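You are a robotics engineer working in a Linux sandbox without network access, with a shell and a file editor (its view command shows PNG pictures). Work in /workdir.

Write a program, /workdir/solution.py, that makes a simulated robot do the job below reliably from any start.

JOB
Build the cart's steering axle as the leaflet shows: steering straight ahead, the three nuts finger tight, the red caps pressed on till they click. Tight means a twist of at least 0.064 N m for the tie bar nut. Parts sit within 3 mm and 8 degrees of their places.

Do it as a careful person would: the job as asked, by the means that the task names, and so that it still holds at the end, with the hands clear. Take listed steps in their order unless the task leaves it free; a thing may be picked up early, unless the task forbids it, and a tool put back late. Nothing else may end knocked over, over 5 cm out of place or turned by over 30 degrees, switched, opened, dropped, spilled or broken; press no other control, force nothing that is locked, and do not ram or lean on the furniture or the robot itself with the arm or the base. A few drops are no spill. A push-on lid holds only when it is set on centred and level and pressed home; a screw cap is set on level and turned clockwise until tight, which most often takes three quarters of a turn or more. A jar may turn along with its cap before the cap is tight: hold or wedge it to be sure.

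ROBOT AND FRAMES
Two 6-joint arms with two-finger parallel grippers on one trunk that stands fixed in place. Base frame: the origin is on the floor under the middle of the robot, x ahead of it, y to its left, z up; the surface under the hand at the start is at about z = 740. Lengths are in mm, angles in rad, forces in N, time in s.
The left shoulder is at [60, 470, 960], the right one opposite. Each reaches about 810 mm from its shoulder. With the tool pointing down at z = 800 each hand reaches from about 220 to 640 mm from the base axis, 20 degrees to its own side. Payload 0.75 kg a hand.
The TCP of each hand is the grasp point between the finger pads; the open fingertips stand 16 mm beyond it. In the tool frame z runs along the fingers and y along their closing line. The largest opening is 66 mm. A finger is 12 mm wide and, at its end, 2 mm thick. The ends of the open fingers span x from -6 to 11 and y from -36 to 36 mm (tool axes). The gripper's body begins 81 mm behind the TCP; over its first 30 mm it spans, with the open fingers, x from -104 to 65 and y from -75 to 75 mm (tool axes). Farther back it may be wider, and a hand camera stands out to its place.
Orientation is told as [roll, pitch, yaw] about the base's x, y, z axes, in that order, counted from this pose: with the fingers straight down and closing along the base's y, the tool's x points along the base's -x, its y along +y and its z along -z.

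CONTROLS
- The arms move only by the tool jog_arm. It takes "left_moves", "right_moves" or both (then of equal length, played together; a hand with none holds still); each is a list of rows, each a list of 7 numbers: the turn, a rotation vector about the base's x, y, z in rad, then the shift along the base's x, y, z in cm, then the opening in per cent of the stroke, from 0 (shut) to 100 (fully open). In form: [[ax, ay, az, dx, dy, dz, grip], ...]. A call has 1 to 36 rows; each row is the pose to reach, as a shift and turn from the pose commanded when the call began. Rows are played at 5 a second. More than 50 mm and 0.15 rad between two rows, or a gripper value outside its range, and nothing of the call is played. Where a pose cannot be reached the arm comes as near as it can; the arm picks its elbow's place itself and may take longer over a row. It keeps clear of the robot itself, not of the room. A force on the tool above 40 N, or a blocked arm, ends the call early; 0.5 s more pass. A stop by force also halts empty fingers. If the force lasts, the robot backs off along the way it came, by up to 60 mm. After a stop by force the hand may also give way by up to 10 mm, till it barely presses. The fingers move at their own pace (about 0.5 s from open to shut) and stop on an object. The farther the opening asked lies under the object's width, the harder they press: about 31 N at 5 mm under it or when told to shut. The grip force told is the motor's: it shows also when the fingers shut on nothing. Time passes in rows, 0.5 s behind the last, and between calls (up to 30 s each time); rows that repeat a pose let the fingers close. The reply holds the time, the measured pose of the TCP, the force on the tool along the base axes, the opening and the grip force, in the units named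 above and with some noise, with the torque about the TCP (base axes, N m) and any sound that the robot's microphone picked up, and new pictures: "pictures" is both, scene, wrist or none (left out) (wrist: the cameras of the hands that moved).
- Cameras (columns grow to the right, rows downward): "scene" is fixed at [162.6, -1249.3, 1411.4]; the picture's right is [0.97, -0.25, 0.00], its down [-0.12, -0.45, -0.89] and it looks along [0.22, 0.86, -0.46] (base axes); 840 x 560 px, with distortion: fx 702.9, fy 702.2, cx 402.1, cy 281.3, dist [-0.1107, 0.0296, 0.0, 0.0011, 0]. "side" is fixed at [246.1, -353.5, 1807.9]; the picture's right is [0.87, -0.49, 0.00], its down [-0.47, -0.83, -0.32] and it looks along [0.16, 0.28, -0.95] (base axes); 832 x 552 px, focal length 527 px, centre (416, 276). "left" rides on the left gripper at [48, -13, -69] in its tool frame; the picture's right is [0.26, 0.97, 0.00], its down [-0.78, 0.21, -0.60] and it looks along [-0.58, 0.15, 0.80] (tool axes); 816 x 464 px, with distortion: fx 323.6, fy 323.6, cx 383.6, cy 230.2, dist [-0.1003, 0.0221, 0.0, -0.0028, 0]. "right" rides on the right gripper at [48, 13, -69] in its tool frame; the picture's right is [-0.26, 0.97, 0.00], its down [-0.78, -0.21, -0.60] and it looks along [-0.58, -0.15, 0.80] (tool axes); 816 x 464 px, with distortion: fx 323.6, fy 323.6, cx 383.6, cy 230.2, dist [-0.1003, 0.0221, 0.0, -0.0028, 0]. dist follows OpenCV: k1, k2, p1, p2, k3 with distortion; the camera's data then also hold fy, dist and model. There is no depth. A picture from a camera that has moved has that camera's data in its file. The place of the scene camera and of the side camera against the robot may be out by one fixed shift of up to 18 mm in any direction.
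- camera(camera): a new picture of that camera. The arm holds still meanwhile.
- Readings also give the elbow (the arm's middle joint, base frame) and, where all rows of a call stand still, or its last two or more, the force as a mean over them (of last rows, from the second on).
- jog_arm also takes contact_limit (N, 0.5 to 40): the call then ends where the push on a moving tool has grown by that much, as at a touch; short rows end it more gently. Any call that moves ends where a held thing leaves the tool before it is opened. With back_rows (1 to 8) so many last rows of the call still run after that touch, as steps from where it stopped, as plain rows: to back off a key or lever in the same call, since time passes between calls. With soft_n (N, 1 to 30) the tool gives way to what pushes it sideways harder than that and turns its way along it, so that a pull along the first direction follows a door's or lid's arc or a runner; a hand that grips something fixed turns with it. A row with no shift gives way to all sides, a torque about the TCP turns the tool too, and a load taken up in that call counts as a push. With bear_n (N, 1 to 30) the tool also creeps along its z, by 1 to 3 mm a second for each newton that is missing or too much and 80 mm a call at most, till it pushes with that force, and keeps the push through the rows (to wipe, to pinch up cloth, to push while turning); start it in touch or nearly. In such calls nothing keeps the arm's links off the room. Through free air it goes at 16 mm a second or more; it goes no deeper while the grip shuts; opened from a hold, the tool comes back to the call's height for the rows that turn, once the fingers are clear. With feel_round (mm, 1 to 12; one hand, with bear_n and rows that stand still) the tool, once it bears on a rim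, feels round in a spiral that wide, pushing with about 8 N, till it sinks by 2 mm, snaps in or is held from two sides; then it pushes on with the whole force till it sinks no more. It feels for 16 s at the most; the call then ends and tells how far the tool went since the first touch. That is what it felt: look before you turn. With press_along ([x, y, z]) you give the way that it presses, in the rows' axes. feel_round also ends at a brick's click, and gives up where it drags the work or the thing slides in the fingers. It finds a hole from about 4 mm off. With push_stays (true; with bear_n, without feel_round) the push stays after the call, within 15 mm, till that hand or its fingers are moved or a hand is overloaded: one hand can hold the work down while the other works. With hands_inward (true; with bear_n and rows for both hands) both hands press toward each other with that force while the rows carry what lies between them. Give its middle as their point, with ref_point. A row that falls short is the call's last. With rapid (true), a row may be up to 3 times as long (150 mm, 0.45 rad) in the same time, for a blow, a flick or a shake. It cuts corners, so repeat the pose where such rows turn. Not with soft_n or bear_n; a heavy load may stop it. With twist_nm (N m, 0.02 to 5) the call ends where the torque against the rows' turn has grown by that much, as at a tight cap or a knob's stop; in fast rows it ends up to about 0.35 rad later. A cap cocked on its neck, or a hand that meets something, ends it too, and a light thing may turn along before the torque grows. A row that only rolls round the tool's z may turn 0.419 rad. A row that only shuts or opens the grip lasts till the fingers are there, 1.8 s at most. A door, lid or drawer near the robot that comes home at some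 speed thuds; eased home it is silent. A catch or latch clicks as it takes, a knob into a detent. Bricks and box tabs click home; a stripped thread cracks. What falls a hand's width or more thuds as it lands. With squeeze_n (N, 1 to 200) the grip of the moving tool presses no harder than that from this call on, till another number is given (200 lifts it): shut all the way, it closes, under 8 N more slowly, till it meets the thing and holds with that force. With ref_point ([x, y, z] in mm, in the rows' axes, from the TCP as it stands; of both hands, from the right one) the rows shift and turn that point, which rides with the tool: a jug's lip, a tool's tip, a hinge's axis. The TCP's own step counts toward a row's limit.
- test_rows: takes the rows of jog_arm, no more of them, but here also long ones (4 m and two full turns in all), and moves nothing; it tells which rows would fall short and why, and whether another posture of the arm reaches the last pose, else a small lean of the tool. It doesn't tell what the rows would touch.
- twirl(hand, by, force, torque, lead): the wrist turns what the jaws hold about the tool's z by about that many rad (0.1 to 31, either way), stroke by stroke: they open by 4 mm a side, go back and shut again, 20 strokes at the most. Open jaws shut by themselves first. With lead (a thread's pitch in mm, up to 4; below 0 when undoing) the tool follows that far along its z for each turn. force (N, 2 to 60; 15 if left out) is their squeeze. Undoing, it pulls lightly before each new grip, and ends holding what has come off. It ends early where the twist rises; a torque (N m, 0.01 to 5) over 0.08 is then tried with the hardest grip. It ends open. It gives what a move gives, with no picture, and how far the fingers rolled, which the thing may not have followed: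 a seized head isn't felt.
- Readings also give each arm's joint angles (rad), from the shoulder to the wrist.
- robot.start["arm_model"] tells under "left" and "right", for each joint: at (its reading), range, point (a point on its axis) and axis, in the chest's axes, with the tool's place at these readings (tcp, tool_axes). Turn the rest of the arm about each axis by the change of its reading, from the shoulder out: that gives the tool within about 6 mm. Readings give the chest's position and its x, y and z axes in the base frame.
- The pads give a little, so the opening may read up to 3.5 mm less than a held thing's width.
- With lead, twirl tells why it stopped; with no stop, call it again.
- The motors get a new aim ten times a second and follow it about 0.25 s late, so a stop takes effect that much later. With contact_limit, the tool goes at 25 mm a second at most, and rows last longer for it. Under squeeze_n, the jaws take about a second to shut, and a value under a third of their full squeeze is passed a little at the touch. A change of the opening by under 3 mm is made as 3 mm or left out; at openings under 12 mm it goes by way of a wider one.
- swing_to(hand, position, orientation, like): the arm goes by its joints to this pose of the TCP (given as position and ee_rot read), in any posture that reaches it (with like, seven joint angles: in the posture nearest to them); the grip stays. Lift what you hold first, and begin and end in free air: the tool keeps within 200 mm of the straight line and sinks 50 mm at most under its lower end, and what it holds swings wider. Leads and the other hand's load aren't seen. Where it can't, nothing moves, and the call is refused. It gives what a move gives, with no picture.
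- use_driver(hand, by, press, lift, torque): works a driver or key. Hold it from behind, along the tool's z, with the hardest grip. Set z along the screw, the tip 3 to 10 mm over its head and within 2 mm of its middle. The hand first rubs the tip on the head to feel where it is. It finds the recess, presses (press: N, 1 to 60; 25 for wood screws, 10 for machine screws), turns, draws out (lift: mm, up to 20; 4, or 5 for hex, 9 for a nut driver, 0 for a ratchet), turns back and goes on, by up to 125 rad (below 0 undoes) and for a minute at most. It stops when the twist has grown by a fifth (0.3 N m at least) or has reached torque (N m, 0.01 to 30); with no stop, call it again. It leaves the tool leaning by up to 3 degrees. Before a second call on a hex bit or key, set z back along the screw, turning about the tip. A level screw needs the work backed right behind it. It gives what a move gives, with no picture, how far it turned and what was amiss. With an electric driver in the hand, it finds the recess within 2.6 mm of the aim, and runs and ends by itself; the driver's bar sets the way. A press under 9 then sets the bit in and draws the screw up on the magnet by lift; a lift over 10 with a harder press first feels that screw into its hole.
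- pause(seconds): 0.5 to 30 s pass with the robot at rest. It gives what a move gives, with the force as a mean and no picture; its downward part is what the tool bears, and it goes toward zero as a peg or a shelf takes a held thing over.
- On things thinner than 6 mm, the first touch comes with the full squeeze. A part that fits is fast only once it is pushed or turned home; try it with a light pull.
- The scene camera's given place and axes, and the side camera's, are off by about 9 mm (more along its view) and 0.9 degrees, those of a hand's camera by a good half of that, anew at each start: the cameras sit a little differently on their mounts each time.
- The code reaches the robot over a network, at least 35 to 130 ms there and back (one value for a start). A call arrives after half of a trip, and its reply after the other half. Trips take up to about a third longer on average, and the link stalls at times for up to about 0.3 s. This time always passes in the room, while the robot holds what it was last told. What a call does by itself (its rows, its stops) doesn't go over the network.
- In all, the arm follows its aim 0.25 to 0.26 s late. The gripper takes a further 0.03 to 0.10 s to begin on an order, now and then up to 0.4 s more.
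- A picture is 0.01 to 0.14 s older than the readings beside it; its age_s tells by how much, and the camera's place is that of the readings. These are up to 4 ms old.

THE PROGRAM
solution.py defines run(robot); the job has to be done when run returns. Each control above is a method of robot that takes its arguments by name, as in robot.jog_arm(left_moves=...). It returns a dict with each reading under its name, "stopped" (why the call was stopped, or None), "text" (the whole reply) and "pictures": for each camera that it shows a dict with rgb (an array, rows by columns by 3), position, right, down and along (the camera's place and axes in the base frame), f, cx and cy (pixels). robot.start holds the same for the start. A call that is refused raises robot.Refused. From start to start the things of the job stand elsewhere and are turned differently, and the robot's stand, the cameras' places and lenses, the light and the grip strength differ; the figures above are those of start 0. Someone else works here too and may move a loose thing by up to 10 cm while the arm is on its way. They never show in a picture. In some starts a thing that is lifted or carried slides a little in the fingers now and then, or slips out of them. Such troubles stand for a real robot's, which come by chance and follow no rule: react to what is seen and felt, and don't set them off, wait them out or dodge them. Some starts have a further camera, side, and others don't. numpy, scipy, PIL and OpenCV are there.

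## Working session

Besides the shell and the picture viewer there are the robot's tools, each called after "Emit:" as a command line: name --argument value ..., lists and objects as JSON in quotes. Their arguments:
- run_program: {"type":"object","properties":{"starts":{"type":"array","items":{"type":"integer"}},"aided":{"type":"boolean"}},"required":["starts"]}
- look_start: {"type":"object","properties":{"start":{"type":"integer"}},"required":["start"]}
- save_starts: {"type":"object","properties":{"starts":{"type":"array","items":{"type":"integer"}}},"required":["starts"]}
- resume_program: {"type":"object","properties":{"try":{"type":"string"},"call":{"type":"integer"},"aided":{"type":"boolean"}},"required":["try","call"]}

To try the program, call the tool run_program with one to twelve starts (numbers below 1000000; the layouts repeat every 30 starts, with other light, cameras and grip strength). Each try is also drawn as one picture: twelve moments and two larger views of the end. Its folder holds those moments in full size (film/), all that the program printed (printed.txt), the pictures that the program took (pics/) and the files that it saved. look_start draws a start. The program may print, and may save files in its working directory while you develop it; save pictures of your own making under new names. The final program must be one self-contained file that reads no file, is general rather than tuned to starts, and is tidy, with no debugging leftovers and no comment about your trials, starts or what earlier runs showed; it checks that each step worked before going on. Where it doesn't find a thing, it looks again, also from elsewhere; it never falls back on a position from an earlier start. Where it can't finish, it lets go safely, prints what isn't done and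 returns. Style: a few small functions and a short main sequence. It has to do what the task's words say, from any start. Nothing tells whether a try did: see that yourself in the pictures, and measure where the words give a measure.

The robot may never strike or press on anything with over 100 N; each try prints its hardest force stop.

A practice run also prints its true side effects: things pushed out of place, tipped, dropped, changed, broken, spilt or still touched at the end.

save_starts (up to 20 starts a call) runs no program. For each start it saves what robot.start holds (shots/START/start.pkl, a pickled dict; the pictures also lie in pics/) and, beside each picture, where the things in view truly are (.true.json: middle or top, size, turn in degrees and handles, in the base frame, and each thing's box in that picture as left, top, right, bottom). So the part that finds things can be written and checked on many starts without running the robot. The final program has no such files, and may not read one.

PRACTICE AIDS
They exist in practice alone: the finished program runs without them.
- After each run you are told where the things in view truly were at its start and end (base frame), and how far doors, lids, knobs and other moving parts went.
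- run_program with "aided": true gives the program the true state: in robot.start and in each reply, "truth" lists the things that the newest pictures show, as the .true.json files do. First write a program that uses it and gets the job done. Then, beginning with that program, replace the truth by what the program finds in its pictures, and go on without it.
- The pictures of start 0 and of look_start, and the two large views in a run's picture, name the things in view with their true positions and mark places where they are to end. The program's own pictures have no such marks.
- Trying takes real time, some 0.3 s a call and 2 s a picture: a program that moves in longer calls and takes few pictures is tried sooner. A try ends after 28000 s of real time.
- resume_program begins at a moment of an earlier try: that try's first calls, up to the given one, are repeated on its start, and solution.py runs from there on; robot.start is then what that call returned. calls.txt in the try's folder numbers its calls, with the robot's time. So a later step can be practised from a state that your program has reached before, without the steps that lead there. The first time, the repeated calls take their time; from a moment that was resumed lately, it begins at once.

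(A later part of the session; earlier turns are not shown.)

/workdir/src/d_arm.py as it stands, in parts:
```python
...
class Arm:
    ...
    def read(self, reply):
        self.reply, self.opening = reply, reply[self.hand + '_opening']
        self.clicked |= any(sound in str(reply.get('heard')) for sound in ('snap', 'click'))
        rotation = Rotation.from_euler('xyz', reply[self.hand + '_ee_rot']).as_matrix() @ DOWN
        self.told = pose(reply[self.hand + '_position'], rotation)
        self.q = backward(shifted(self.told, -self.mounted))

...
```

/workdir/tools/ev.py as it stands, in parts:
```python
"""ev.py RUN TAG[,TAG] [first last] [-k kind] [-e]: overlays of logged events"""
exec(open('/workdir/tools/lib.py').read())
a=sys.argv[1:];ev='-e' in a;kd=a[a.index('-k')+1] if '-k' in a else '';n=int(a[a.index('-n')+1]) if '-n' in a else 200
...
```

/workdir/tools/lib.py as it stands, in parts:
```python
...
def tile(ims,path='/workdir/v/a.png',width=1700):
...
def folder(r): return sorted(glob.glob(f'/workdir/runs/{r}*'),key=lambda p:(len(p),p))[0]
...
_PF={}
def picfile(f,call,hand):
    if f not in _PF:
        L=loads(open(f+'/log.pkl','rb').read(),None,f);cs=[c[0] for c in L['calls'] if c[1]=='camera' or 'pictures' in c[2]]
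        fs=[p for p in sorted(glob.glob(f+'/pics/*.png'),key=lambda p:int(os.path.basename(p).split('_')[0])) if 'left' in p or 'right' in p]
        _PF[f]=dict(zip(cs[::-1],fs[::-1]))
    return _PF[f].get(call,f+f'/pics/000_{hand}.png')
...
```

```bash
cd /workdir; cat > tools/ex.sh <<'EOF'
#!/bin/bash
# ex.sh RUN a b : printed lines of calls a..b
awk -v a=$2 -v b=$3 '{ if (match($0,/^\[[0-9]+ /)) n=substr($0,2,RLENGTH-2)+0; if (n>=a && n<=b) print }' /workdir/runs/$1/printed.txt | cut -c1-${4:-200}
EOF
chmod +x tools/ex.sh; for s in 1 3 4 5 7 9 13 16 22 26; do echo == $s; grep -n "CALL" runs/026_start$s/printed.txt | grep -v "twist\|torque" | cut -c1-200; done; tools/ex.sh 026_start16 440 520
```

```text
== 1
284:[414 830s] CALL jog_arm stopped in row 4 (left hand): the held thing left the tool; the commanded pose is now the measured one []
== 3
== 4
554:[782 1563s] CALL jog_arm stopped in row 1 (right hand): the force on the tool passed its limit at 45 N (the readings are from after the stop); the commanded pose is now the measured one []
562:[797 1599s] CALL jog_arm stopped in row 1 (right hand): the force on the tool passed its limit at 51 N (the readings are from after the stop); the commanded pose is now the measured one []
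647:[939 1951s] CALL jog_arm stopped in row 2 (right hand): the force on the tool passed its limit at 40 N (the readings are from after the stop); the commanded pose is now the measured one []
== 5
508:[779 1642s] CALL jog_arm stopped in row 1 (left hand): the force on the tool passed its limit at 62 N (the readings are from after the stop); the commanded pose is now the measured one []
== 7
== 9
== 13
175:[254 587s] CALL jog_arm stopped in row 2 (right hand): the force on the tool passed its limit at 49 N (the readings are from after the stop); the commanded pose is now the measured one []
412:[597 1229s] CALL jog_arm stopped in row 6 (left hand): the held thing left the tool; the commanded pose is now the measured one []
== 16
57:[83 244s] CALL jog_arm stopped in row 1 (left hand): the force on the tool passed its limit at 62 N (the readings are from after the stop); the commanded pose is now the measured one []
343:[487 985s] CALL jog_arm stopped in row 7 (left hand): the arm was blocked (hand on something outside); the commanded pose is now the measured one []
344:[489 988s] CALL jog_arm stopped in row 7 (left hand): the arm was blocked (hand on something outside); the commanded pose is now the measured one []
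348:[494 996s] CALL jog_arm stopped in row 5 (left hand): the arm was blocked (hand on something outside); the commanded pose is now the measured one []
351:[496 999s] CALL jog_arm stopped in row 6 (left hand): the arm was blocked; the commanded pose is now the measured one []
== 22
== 26
[442 918s] at grasp [-0.6   0.41 -1.2   0.13 -0.16 -0.11]
[443 920s] gripped [-0.41  0.51 -1.7   0.13 -0.22 -0.1 ] 21.4 of 21.0
[450 936s] examine tie bar 0.74 [143.89  43.08  16.65] moved [0.89 3.28 0.65] tilt 0
[450 936s] plan left 4.8 True [39.16 69.76 46.7 ] tilt 31
[453 940s] at grasp [ 0.22 -0.65  0.33 -0.14  0.08 -0.24]
[454 942s] gripped [ 0.6  -0.96  0.42 -0.43  0.06 -0.11] 33.4 of 34.5
[455 944s] in hand 0.75 33.4 [ 0.36  0.31 -1.42] [ 0.25  1.24 -0.25]
[457 947s] in hand 0.73 33.4 [-0.16 -0.03 -0.3 ] [-0.19  0.24 -0.1 ]
[457 947s] track yoke 0.47 [-0.55  0.27 -0.45] 59.0
[459 950s] lined up [0. 0.] [ 0.43  0.3  18.82  0.05 -0.33 -0.05]
[460 951s] threading [ 3.77 -2.18 18.58 -1.09 -0.69  0.71] rise 16.3 [-0.5, 1.3, 6.3]
[462 953s] in hand 0.77 33.4 [ 0.63 -0.11  0.2 ] [-0.22 -0.4  -0.13]
[462 953s] track yoke 0.52 [-0.47  0.13 -0.74] 56.8
[466 958s] lined up [0. 0.] [-0.4  -0.59 19.18 -0.09  0.1  -0.05]
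[467 959s] threading [ 2.69 -2.25 18.94 -0.92 -0.41  0.66] rise 16.3 [-0.7, 1.0, 7.5]
[469 962s] in hand 0.61 33.4 [-0.2  -0.03 -0.14] [-0.18  0.75 -0.12]
[469 962s] track yoke 0.41 [-0.53  0.42 -0.49] 55.8
[471 964s] lined up [0. 0.] [ 0.1  -0.73 20.21  0.01 -0.52 -0.03]
[472 965s] threading [ 2.76 -2.23 18.69 -0.63 -1.12 -0.4 ] rise 16.3 [-2.3, 3.1, 9.7]
[474 968s] in hand 0.58 33.4 [-0.31  0.12  0.28] [-0.05  1.38  0.09]
[474 968s] track yoke 0.42 [-0.66 -0.08 -1.  ] 53.4
[477 971s] lined up [-0.25  0.  ] [-0.25  0.55 18.7   0.52 -0.51  0.09]
[478 972s] threading [-0.67 -0.11 11.12 -0.25  0.06 -0.22] rise 16.3 [-1.3, 1.3, 2.0]
[479 973s] down 0 [ 3.08 -2.88 10.98 -1.04 -0.8  -0.15] [-1.5, 2.9, 10.2]
[480 975s] down 1 [ 4.62 -4.15 10.45 -1.33 -1.22 -0.03] [-2.0, 3.1, 11.6]
[481 976s] down 2 [ 6.59 -5.18  8.85 -2.58 -2.02  0.5 ] [1.4, -1.5, 10.6]
[482 977s] down 3 [ 6.96 -5.45  8.74 -0.38 -1.99  0.67] [-2.7, 2.3, 9.6]
[483 978s] down 4 [ 6.73 -5.66  8.84 -1.34  0.17  0.91] [-2.7, 1.6, 8.9]
[484 980s] down 5 [ 7.86 -4.44  5.55 -2.74 -1.62  0.09] [1.4, -0.8, 11.3]
Trying again, as the tie bar sticks on its pin.
[487 985s] CALL jog_arm stopped in row 7 (left hand): the arm was blocked (hand on something outside); the commanded pose is now the measured one []
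[489 988s] CALL jog_arm stopped in row 7 (left hand): the arm was blocked (hand on something outside); the commanded pose is now the measured one []
[490 989s] set down [-68.58 -36.97  37.9   -2.01  -1.72  -8.04]
[493 994s] examine tie bar 0.7 [81.33  5.8   2.03] moved [ -3.13  42.8  -51.78] tilt 0
[493 994s] MARK set_steering
[494 996s] CALL jog_arm stopped in row 5 (left hand): the arm was blocked (hand on something outside); the commanded pose is now the measured one []
Trying again, as the left arm was stopped on its way.
[495 997s] MARK set_steering
[496 999s] CALL jog_arm stopped in row 6 (left hand): the arm was blocked; the commanded pose is now the measured one []
Trying again, as the left arm was stopped on its way.
[497 1000s] MARK set_steering
[499 1006s] track yoke 0.08 [-1.15 -0.27 -0.06] 80.0
[504 1018s] at grasp [ 1.34 -1.4   1.41 -0.13 -0.24 -0.15]
[507 1022s] gripped [ 4.26 -2.92  0.64 -0.1  -0.47 -0.54] 0.0 of 32.0
[513 1030s] at grasp [ 0.54  0.2   1.49 -0.03  0.04 -0.28]
[514 1032s] gripped [ 5.48 -1.16  1.13  0.05 -0.16 -0.44] 0.0 of 32.0
[520 1041s] at grasp [ 0.64  0.99  1.06  0.33 -0.2   0.07]
```

```bash
cd /workdir; cat tools/ev.py; cat > tools/pics.py <<'EOF'
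"""pics.py RUN call... : the program's pictures at these calls (upright), tiled"""
exec(open('/workdir/tools/lib.py').read())
f=folder(sys.argv[1]);picfile(f,0,'left');a=[x for x in sys.argv[2:]]
calls=[]
for x in a:
    if '-' in x: lo,hi=map(int,x.split('-'));calls+=[c for c in sorted(_PF[f]) if lo<=c<=hi]
    else: calls.append(int(x))
ims=[]
for c in calls:
    im=cv2.imread(_PF[f][c])[::-1,::-1].copy();im=(255*(im/255.)**.75).astype('u1')
    if len(calls)>6: im=cv2.resize(im,None,fx=.68,fy=.68,interpolation=cv2.INTER_AREA)
    cv2.putText(im,str(c),(4,16),0,.6,(0,0,255),2);ims.append(im)
tile(ims)
EOF
python3 tools/pics.py 026_start16 457 462 469 474 486-493; tools/ex.sh 026_start16 380 440 | grep -v "at grasp\|gripped"
```

```text
"""ev.py RUN TAG[,TAG] [first last] [-k kind] [-e]: overlays of logged events"""
exec(open('/workdir/tools/lib.py').read())
a=sys.argv[1:];ev='-e' in a;kd=a[a.index('-k')+1] if '-k' in a else '';n=int(a[a.index('-n')+1]) if '-n' in a else 200
lo,hi=(int(a[2]),int(a[3])) if len(a)>3 and a[2].isdigit() else (0,1e9)
ims=[]
for r in a[0].split(','):
  for e in getlog(r)['events']:
    if e[1] in a[1].split(',') and lo<=e[0]<=hi and kd in e[2].name:
        _,tag,kind,T,views,parts,i=e;scene=[(JIG,np.eye(4))]+[(p.kind.solids,p.pose) for j,p in enumerate(parts) if j!=i]
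        for v in views:
            im=overlay(v,kind,T,scene,r=kind.radius*(1.8 if kind.turns>1 else 1.1),n=n if kind.turns>1 else 2*n);cv2.putText(im,f'{r[-2:]} {e[0]} {tag}',(2,12),0,.4,(255,255,255));ims.append(im)
            if ev:
                P=Patch(v,carry(T,kind.middle),kind.radius*1.8,scene);x=P.channels.transpose(1,2,0).clip(0,255).astype('uint8')[...,::-1]
                y=np.repeat(((P.evidence(kind.colour)+1)*127).astype('uint8')[...,None],3,2);ims.append(cv2.resize(np.vstack([x,y]),(len(im)//2,len(im))))
tile(ims)
[380 804s] examine spacer 0.55 [-70.74 239.6    5.22] moved [-0.27 -0.21  0.16] tilt 0
[380 804s] plan left 0.3 True [ 73.19 172.3   36.7 ] tilt 0
[385 812s] in hand 0.65 14.6 [-0.42 -0.22 -0.86] [-0.01  0.32 -0.02]
[387 815s] in hand 0.64 14.6 [ 0.22 -0.08 -0.5 ] [-0.03  0.17 -0.  ]
[387 815s] track left knuckle 0.44 [ 0.02 -0.67  0.53] 26.4
[389 818s] lined up [0. 0.] [ 0.7   0.31 28.49 -0.27  0.05 -0.02]
[390 819s] threading [ 0.16  0.25 22.4  -0.21 -0.46 -0.17] rise 26.3 [0.6, -0.7, 1.5]
[392 821s] in hand 0.67 14.6 [-0.14  0.05  0.03] [-0.01  0.    0.01]
[392 821s] track left knuckle 0.47 [ 0.17 -0.75  0.79] 26.4
[393 823s] lined up [-0.75 -1.25] [-0.11 -1.28 30.43 -0.14 -0.17 -0.03]
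[394 824s] threading [ 0.04 -0.74 20.41 -0.11 -0.32 -0.01] rise 26.3 [1.6, -0.1, 0.7]
[395 825s] down 0 [-0.94  0.83  3.85 -0.07 -0.01 -0.12] [0.4, 0.6, 1.1]
[396 826s] down 0 [-0.07 -0.42  0.23 -0.08 -0.01  0.28] [-3.4, 2.3, 2.8]
[399 830s] track left knuckle 0.43 [-0.07 -1.02  0.44] 26.6
[399 830s] seat spacer 0.38 0.42 [ 0.04 -0.19  1.83]
[399 830s] MARK set_steering
[400 833s] track yoke 0.47 [ 0.03 -0.83 -0.11] 60.4
[402 840s] track right knuckle 0.52 [ 0.31 -0.23  0.39] -23.4
[410 852s] track right knuckle 0.39 [-0.5  -0.74  0.69] -7.3
[410 852s] steer -6.3 [-2.7, -2.4, 0.8] 21.4
[411 854s] track right knuckle 0.38 [-0.23 -0.62  0.43] 9.8
[411 854s] steer 10.9 [-3.2, -3.7, 1.6] 21.4
[412 856s] track right knuckle 0.43 [-0.24 -0.58  0.31] 26.6
[412 856s] steer 28.1 [-5.4, -4.9, 1.8] 21.4
[413 857s] track right knuckle 0.44 [-0.4  -0.79  0.59] 44.2
[413 857s] steer 45.3 [-4.1, -4.3, 1.1] 21.4
[414 859s] track right knuckle 0.45 [-0.18 -0.87  0.64] 59.0
[414 859s] steer 59.9 [5.3, 3.5, 0.6] 21.4
[415 860s] track right knuckle 0.48 [-0.45 -0.3   0.54] 60.6
[415 860s] steer 61.4 [0.0, -0.9, -3.2] 21.4
[420 872s] track left knuckle 0.55 [-0.04 -0.8   0.29] 26.2
[426 882s] track left knuckle 0.38 [ 0.01  0.15 -0.02] 42.8
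[426 882s] steer 43.4 [5.9, -3.6, -1.2] 21.4
[427 884s] track left knuckle 0.35 [-0.17  0.03  0.18] 58.5
[427 884s] steer 59.4 [3.6, -2.6, -1.7] 21.4
[428 885s] track left knuckle 0.38 [-0.17 -0.2   0.25] 60.1
[428 885s] steer 61.4 [4.9, -3.1, -0.7] 21.4
[429 886s] track left knuckle 0.39 [-0.15 -0.12  0.23] 61.0
[429 886s] steer 62.2 [5.4, -2.5, -1.2] 21.4
[433 893s] track yoke 0.5 [ 0.24 -0.18 -0.46] 60.7
[435 900s] track right knuckle 0.43 [-0.04 -0.49  0.65] 60.3
[437 906s] track left knuckle 0.55 [ 0.24 -0.04  0.39] 60.4
[437 906s] MARK tie bar
[438 912s] examine tie bar 0.61 [152.58  -0.39  15.99] moved [-0.2   0.    0.01] tilt 0
```

View /workdir/v/a.png

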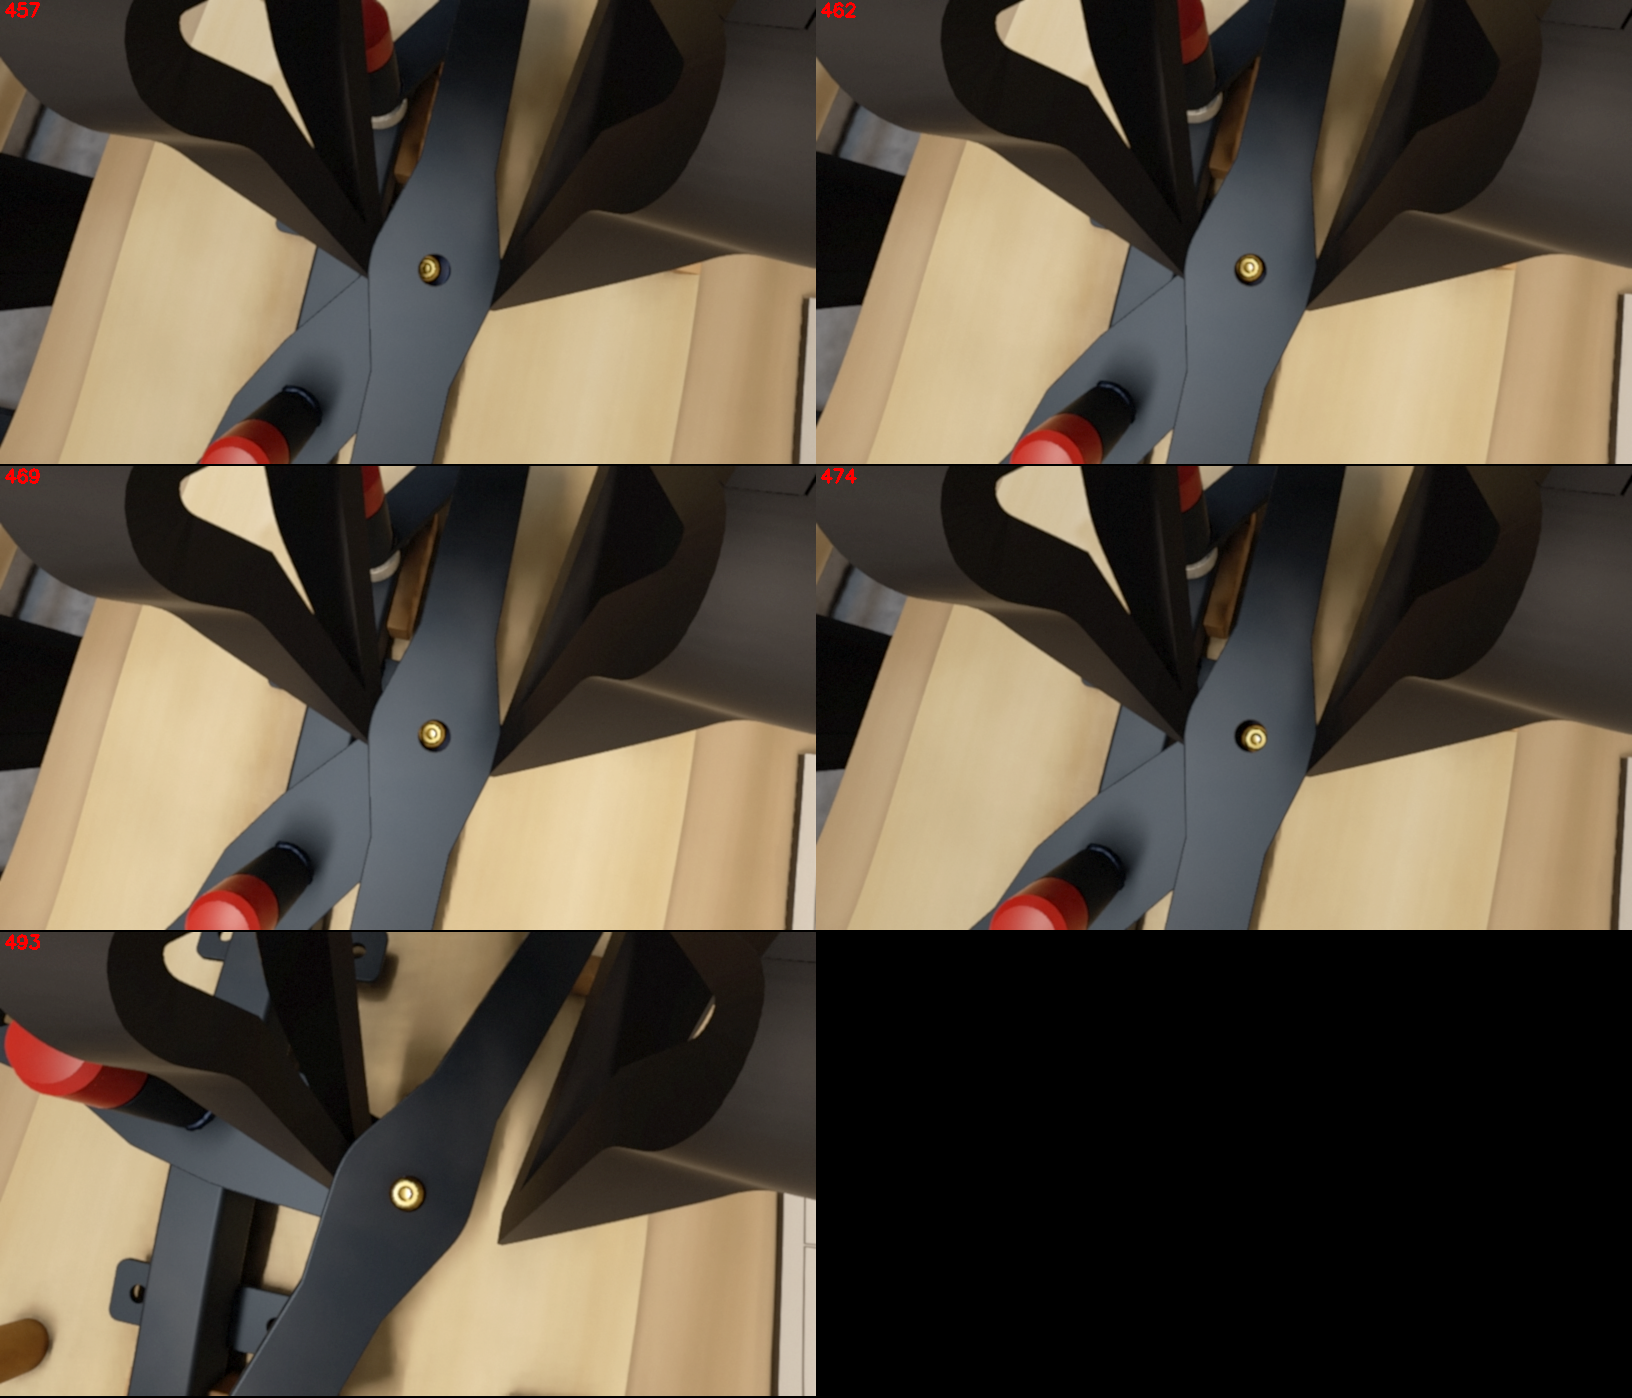

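```bash
cd /workdir; for s in 1 4 5 7 9 13 22 26; do echo == $s; awk '/MARK tie bar/{f=1} /MARK washer/{f=0} f' runs/026_start$s/printed.txt | grep "plan\|threading\|down\|seat\|track yoke\|in hand" | cut -c1-150 | head -22; done; for s in 0 11 13 15 23 24; do echo == 024 $s; awk '/MARK tie bar/{f=1} /MARK washer/{f=0} f' runs/024_start$s/printed.txt | grep "plan\|threading\|down\|seat" | cut -c1-150 | head -12; done
```

```text
== 1
[532 1063s] plan right 5.8 True [ 38.84 -69.94  46.7 ] tilt 38
[537 1071s] in hand 0.85 33.3 [ 0.75  0.03 -0.85] [-0.09  0.4  -0.12]
[539 1074s] in hand 0.66 33.3 [-0.14 -0.01  0.75] [0.18 0.4  0.18]
[539 1074s] track yoke 0.59 [0.57 0.76 0.36] -60.8
[542 1077s] threading [ 1.22 -0.05  8.89  0.17 -0.16  0.15] rise 16.3 [0.0, -0.1, -0.6]
[543 1079s] down 0 [ 1.56  0.23  2.13  0.3  -0.19  0.01] [1.2, -1.4, 4.7]
[546 1083s] track yoke 0.48 [ 0.73 -0.23  0.44] -59.7
[546 1083s] seat tie bar 0.5 0.69 [-0.25  0.04  5.45]
== 4
[537 1088s] plan right 4.8 True [ 37.29 -70.78  46.7 ] tilt 31
[542 1096s] in hand 0.84 33.6 [ 0.7   0.56 -0.13] [-0.    0.1  -0.06]
[544 1100s] in hand 0.62 33.6 [0.21 0.12 0.08] [ 0.2  -0.89  0.17]
[544 1100s] track yoke 0.65 [0.98 0.02 0.28] -62.2
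[549 1105s] threading [-0.06  0.77 10.42  0.14 -0.13  0.16] rise 16.3 [-0.1, -0.6, -0.3]
[550 1106s] down 0 [ 3.86  2.73  8.99  1.   -1.32  0.27] [-0.1, 0.4, 8.5]
[551 1108s] down 1 [ 5.18  3.32  8.28  0.99 -1.23  0.04] [-2.4, -2.5, 11.4]
[552 1109s] down 2 [ 7.4   4.81  7.84  0.33 -2.37 -0.35] [0.7, -0.6, 10.5]
[553 1110s] down 3 [ 8.61  5.68  7.6   2.49 -2.61 -0.26] [1.0, 0.1, 9.7]
[554 1111s] down 4 [ 8.34  5.57  7.56  1.59 -0.4  -0.37] [-2.2, -2.5, 10.3]
[555 1112s] down 5 [ 7.18  2.29  1.28 -0.47 -1.91  0.48] [1.6, 0.1, 7.7]
[558 1117s] track yoke 0.36 [ 1.05 -0.58  0.09] -57.5
[558 1117s] seat tie bar 0.52 0.68 [ 0.81 -0.19  2.78]
== 5
[405 868s] plan right 2.9 True [ 73.77 -30.95  46.7 ] tilt 16
[410 877s] in hand 0.63 33.3 [-0.61  0.71  3.74] [ 0.39 -1.97 -0.58]
[412 880s] in hand 0.59 33.3 [ 0.18  0.15 -0.2 ] [ 0.02  0.27 -0.01]
[412 880s] track yoke 0.54 [-0.32 -0.37 -0.05] -22.5
[414 882s] threading [ 2.32  1.26 13.1   0.19 -0.25 -0.01] rise 16.3 [-1.2, -0.2, 1.2]
[416 884s] in hand 0.62 33.3 [ 0.88  0.07 -0.99] [0.05 0.07 0.23]
[416 884s] track yoke 0.47 [ 0.01 -0.24  0.19] -22.0
[421 890s] threading [ 0.6   1.89 13.71  0.67 -0.51  0.15] rise 16.3 [1.0, 1.0, 1.2]
[423 892s] in hand 0.63 33.3 [ 0.09  0.27 -0.18] [ 0.1  -0.63  0.01]
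[423 892s] track yoke 0.47 [-0.08 -0.48 -0.06] -21.9
[425 894s] threading [-0.74 -0.44  7.1  -0.1   0.47 -0.03] rise 16.3 [-0.8, -0.7, 0.0]
[426 895s] down 0 [ 0.17  0.86 -1.78  0.08  0.26  0.1 ] [-1.6, -1.7, 2.5]
[429 899s] track yoke 0.49 [ 0.25 -0.73  0.27] -21.6
[429 899s] seat tie bar 0.51 0.75 [0.2  0.39 1.02]
== 7
[573 1165s] plan right 4.9 True [ 41.5  -68.39  46.7 ] tilt 31
[580 1176s] in hand 0.87 33.5 [ 1.46 -0.35 -1.01] [-0.23  0.76  0.31]
[582 1179s] in hand 0.72 33.5 [ 0.8  -0.1   0.39] [ 0.1   0.37 -0.01]
[582 1179s] track yoke 0.5 [-0.15  1.22  0.02] -58.6
[585 1182s] threading [ 2.68  2.03 17.77  0.77 -0.54  0.13] rise 16.3 [-2.2, -3.0, 8.8]
[587 1185s] in hand 0.72 33.5 [-0.09  0.01  0.21] [ 0.22 -0.21 -0.29]
[587 1185s] track yoke 0.45 [ 0.53  0.17 -0.45] -56.0
[591 1189s] threading [-0.52 -0.34  8.67 -0.14  0.15 -0.03] rise 16.3 [-1.2, -1.2, -0.1]
[592 1190s] down 0 [ 0.7   1.14  2.22  0.43  0.03 -0.25] [-1.2, -0.2, 5.1]
[595 1194s] track yoke 0.49 [0.78 0.04 0.92] -55.8
[595 1194s] seat tie bar 0.5 0.67 [0.11 0.18 1.93]
== 9
[508 1176s] plan right 4.7 True [ 39.36 -69.65  46.7 ] tilt 31
[513 1184s] in hand 0.58 33.6 [-1.12  0.58  1.72] [ 0.55 -0.52 -0.17]
[515 1188s] in hand 0.69 33.6 [ 1.07  0.39 -0.84] [-0.05 -0.28  0.46]
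[515 1188s] track yoke 0.54 [ 0.79 -0.44 -0.05] -59.5
[520 1194s] threading [-0.2  -0.15  9.24  0.05  0.16 -0.06] rise 16.3 [0.3, 0.5, 0.1]
[521 1195s] down 0 [ 0.71  0.98  0.67  0.37 -0.01 -0.25] [-0.2, -0.1, 2.5]
[524 1199s] track yoke 0.44 [ 0.81 -0.61  0.36] -58.8
[524 1199s] seat tie bar 0.42 0.55 [-0.09 -0.24  2.6 ]
== 13
[495 1046s] plan right 6.5 True [ 37.49 -70.67  46.7 ] tilt 27
[500 1054s] in hand 0.88 32.9 [ 0.83  0.43 -0.52] [0.19 0.46 0.29]
[502 1057s] in hand 0.85 32.9 [ 0.31  0.21 -0.23] [ 0.23 -0.48  0.13]
[502 1057s] track yoke 0.57 [ 1.08  0.37 -0.4 ] -62.2
[505 1061s] threading [ 0.2  -0.51  9.59 -0.12 -0.08 -0.13] rise 16.3 [-1.1, -0.3, -1.0]
[506 1062s] down 0 [ 1.25  0.57  1.65 -0.1  -0.34 -0.35] [-2.6, -1.3, 4.8]
[509 1066s] track yoke 0.61 [1.14 0.18 0.3 ] -61.3
[509 1066s] seat tie bar 0.45 0.92 [ 0.04 -0.06 -0.64]
== 22
[423 875s] plan right 1.8 True [79.91  3.88 46.7 ] tilt 8
[428 884s] in hand 0.93 33.5 [0.35 0.17 0.21] [-0.07 -0.09 -0.03]
[430 887s] in hand 0.93 33.5 [ 0.03 -0.09 -0.1 ] [-0.07  0.09  0.02]
[430 887s] track yoke 0.49 [-1.16 -0.49 -1.01] 2.8
[435 893s] threading [ 1.22  3.03 17.23  0.37 -0.36 -0.09] rise 16.3 [-1.2, -0.3, 8.1]
[437 895s] in hand 0.93 33.5 [-0.39  0.03 -0.59] [-0.06  0.68  0.11]
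[437 895s] track yoke 0.74 [-0.19  0.22  0.43] 3.5
[442 901s] threading [-0.21 -0.31 10.83  0.11 -0.04 -0.04] rise 16.3 [0.5, -0.2, -0.2]
[443 902s] down 0 [ 0.35  0.47  0.64  0.17 -0.04 -0.21] [0.2, 0.0, 2.3]
[446 906s] track yoke 0.71 [-0.32  0.23  0.36] 3.3
[446 906s] seat tie bar 0.37 0.92 [-0.13 -0.1   0.01]
== 26
[491 1022s] plan right 5.5 True [ 36.53 -71.17  46.7 ] tilt 38
[496 1030s] in hand 0.85 33.2 [ 0.89 -0.45 -1.47] [-0.27  0.62 -0.12]
[498 1034s] in hand 0.7 33.2 [-0.47  0.25  0.24] [0.4  0.1  0.47]
[498 1034s] track yoke 0.65 [0.42 0.19 0.55] -62.8
[501 1037s] threading [ 1.74  1.27 11.56  0.16 -0.54  0.21] rise 16.3 [-1.8, -1.0, -0.3]
[502 1039s] down 0 [ 4.43  2.65  9.3   0.9  -1.36  0.4 ] [0.4, -1.2, 7.4]
[503 1040s] down 1 [ 4.55  2.75  9.    0.89 -1.36  0.29] [-1.6, -1.9, 11.0]
[504 1041s] down 2 [ 5.92  3.92  8.65  0.13 -2.27 -0.18] [-1.6, -2.4, 12.5]
[505 1042s] down 3 [ 4.8   3.34  3.    2.   -1.19 -1.12] [0.1, -0.2, 8.3]
[508 1046s] track yoke 0.45 [0.23 0.53 0.59] -59.0
[508 1046s] seat tie bar 0.5 0.68 [-0.25 -0.12  6.03]
== 024 0
[508 989s] plan right 4.9 True [ 38.65 -70.04  46.7 ] tilt 31
[518 1004s] threading [-1.25 -0.52  8.45 -0.07  0.1   0.2 ] rise 16.3 [-2.9, -2.7, -2.0]
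[519 1005s] down 0 [0.18 0.26 0.96 0.22 0.11 0.24] [-3.5, -2.7, 2.2]
[522 1009s] seat tie bar 0.49 0.55 [-0.39  0.01  1.73]
== 024 11
== 024 13
== 024 15
[429 870s] plan right 3.4 True [ 53.51 -59.47  46.7 ] tilt 17
[437 882s] seat tie bar -0.34 0.01 [-0.05 -0.    0.24]
[438 887s] seat tie bar -0.8 0.02 [-0.06  0.01 -3.13]
[439 891s] seat tie bar -0.54 0.11 [-0.06  0.01  0.28]
[440 893s] seat tie bar -0.71 0.02 [0.04 0.01 1.42]
Trying again, as the tie bar is not in its seat.
[447 916s] plan right 2.9 True [ 53.53 -59.45  46.7 ] tilt 15
[456 929s] threading [-0.29 -0.24  8.09 -0.22 -0.15  0.11] rise 16.3 [-0.1, -0.1, -1.4]
[457 931s] down 0 [ 1.13  0.85  1.13 -0.15 -0.42  0.13] [-0.2, 0.0, 3.7]
[460 935s] seat tie bar 0.44 0.63 [ 0.46 -0.01  1.81]
== 024 23
[525 1049s] plan right 4.2 True [38.57 70.09 46.7 ] tilt 24
[537 1066s] threading [ 2.26  3.84 18.44  1.2  -0.79 -0.13] rise 16.3 [-1.8, -1.3, 7.0]
[544 1073s] threading [ 0.75  3.15 17.37  0.64 -0.57  0.65] rise 16.3 [-1.8, -3.3, 9.0]
[551 1080s] threading [-0.41  0.54 12.63  0.17 -0.17  0.25] rise 16.3 [-3.4, -5.0, -1.8]
[558 1088s] threading [ 1.83  0.95 15.14  0.77 -0.49  0.42] rise 16.3 [0.0, -0.3, 3.4]
[565 1096s] threading [ 0.25 -0.53 11.58  0.39 -0.06 -0.11] rise 16.3 [-1.9, -2.0, -0.1]
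[566 1097s] down 0 [ 1.73  1.11  8.11  0.41 -0.43  0.19] [-4.5, -7.0, 7.7]
[567 1098s] down 1 [ 1.9   1.23  7.81  0.52 -0.41  0.2 ] [-4.5, -8.3, 11.2]
[568 1099s] down 2 [ 2.41  1.24  7.77 -0.7  -1.27 -0.01] [-7.5, -12.9, 12.2]
[569 1100s] down 3 [ 2.59  1.19  7.98  1.58 -1.18  0.21] [-3.3, -5.2, 10.1]
[570 1101s] down 4 [2.88 1.18 7.73 1.   0.97 0.35] [-10.3, -14.7, 13.5]
[571 1102s] down 5 [ 3.43  1.36  7.47 -0.97 -0.41  0.06] [-6.7, -9.8, 13.4]
== 024 24
```

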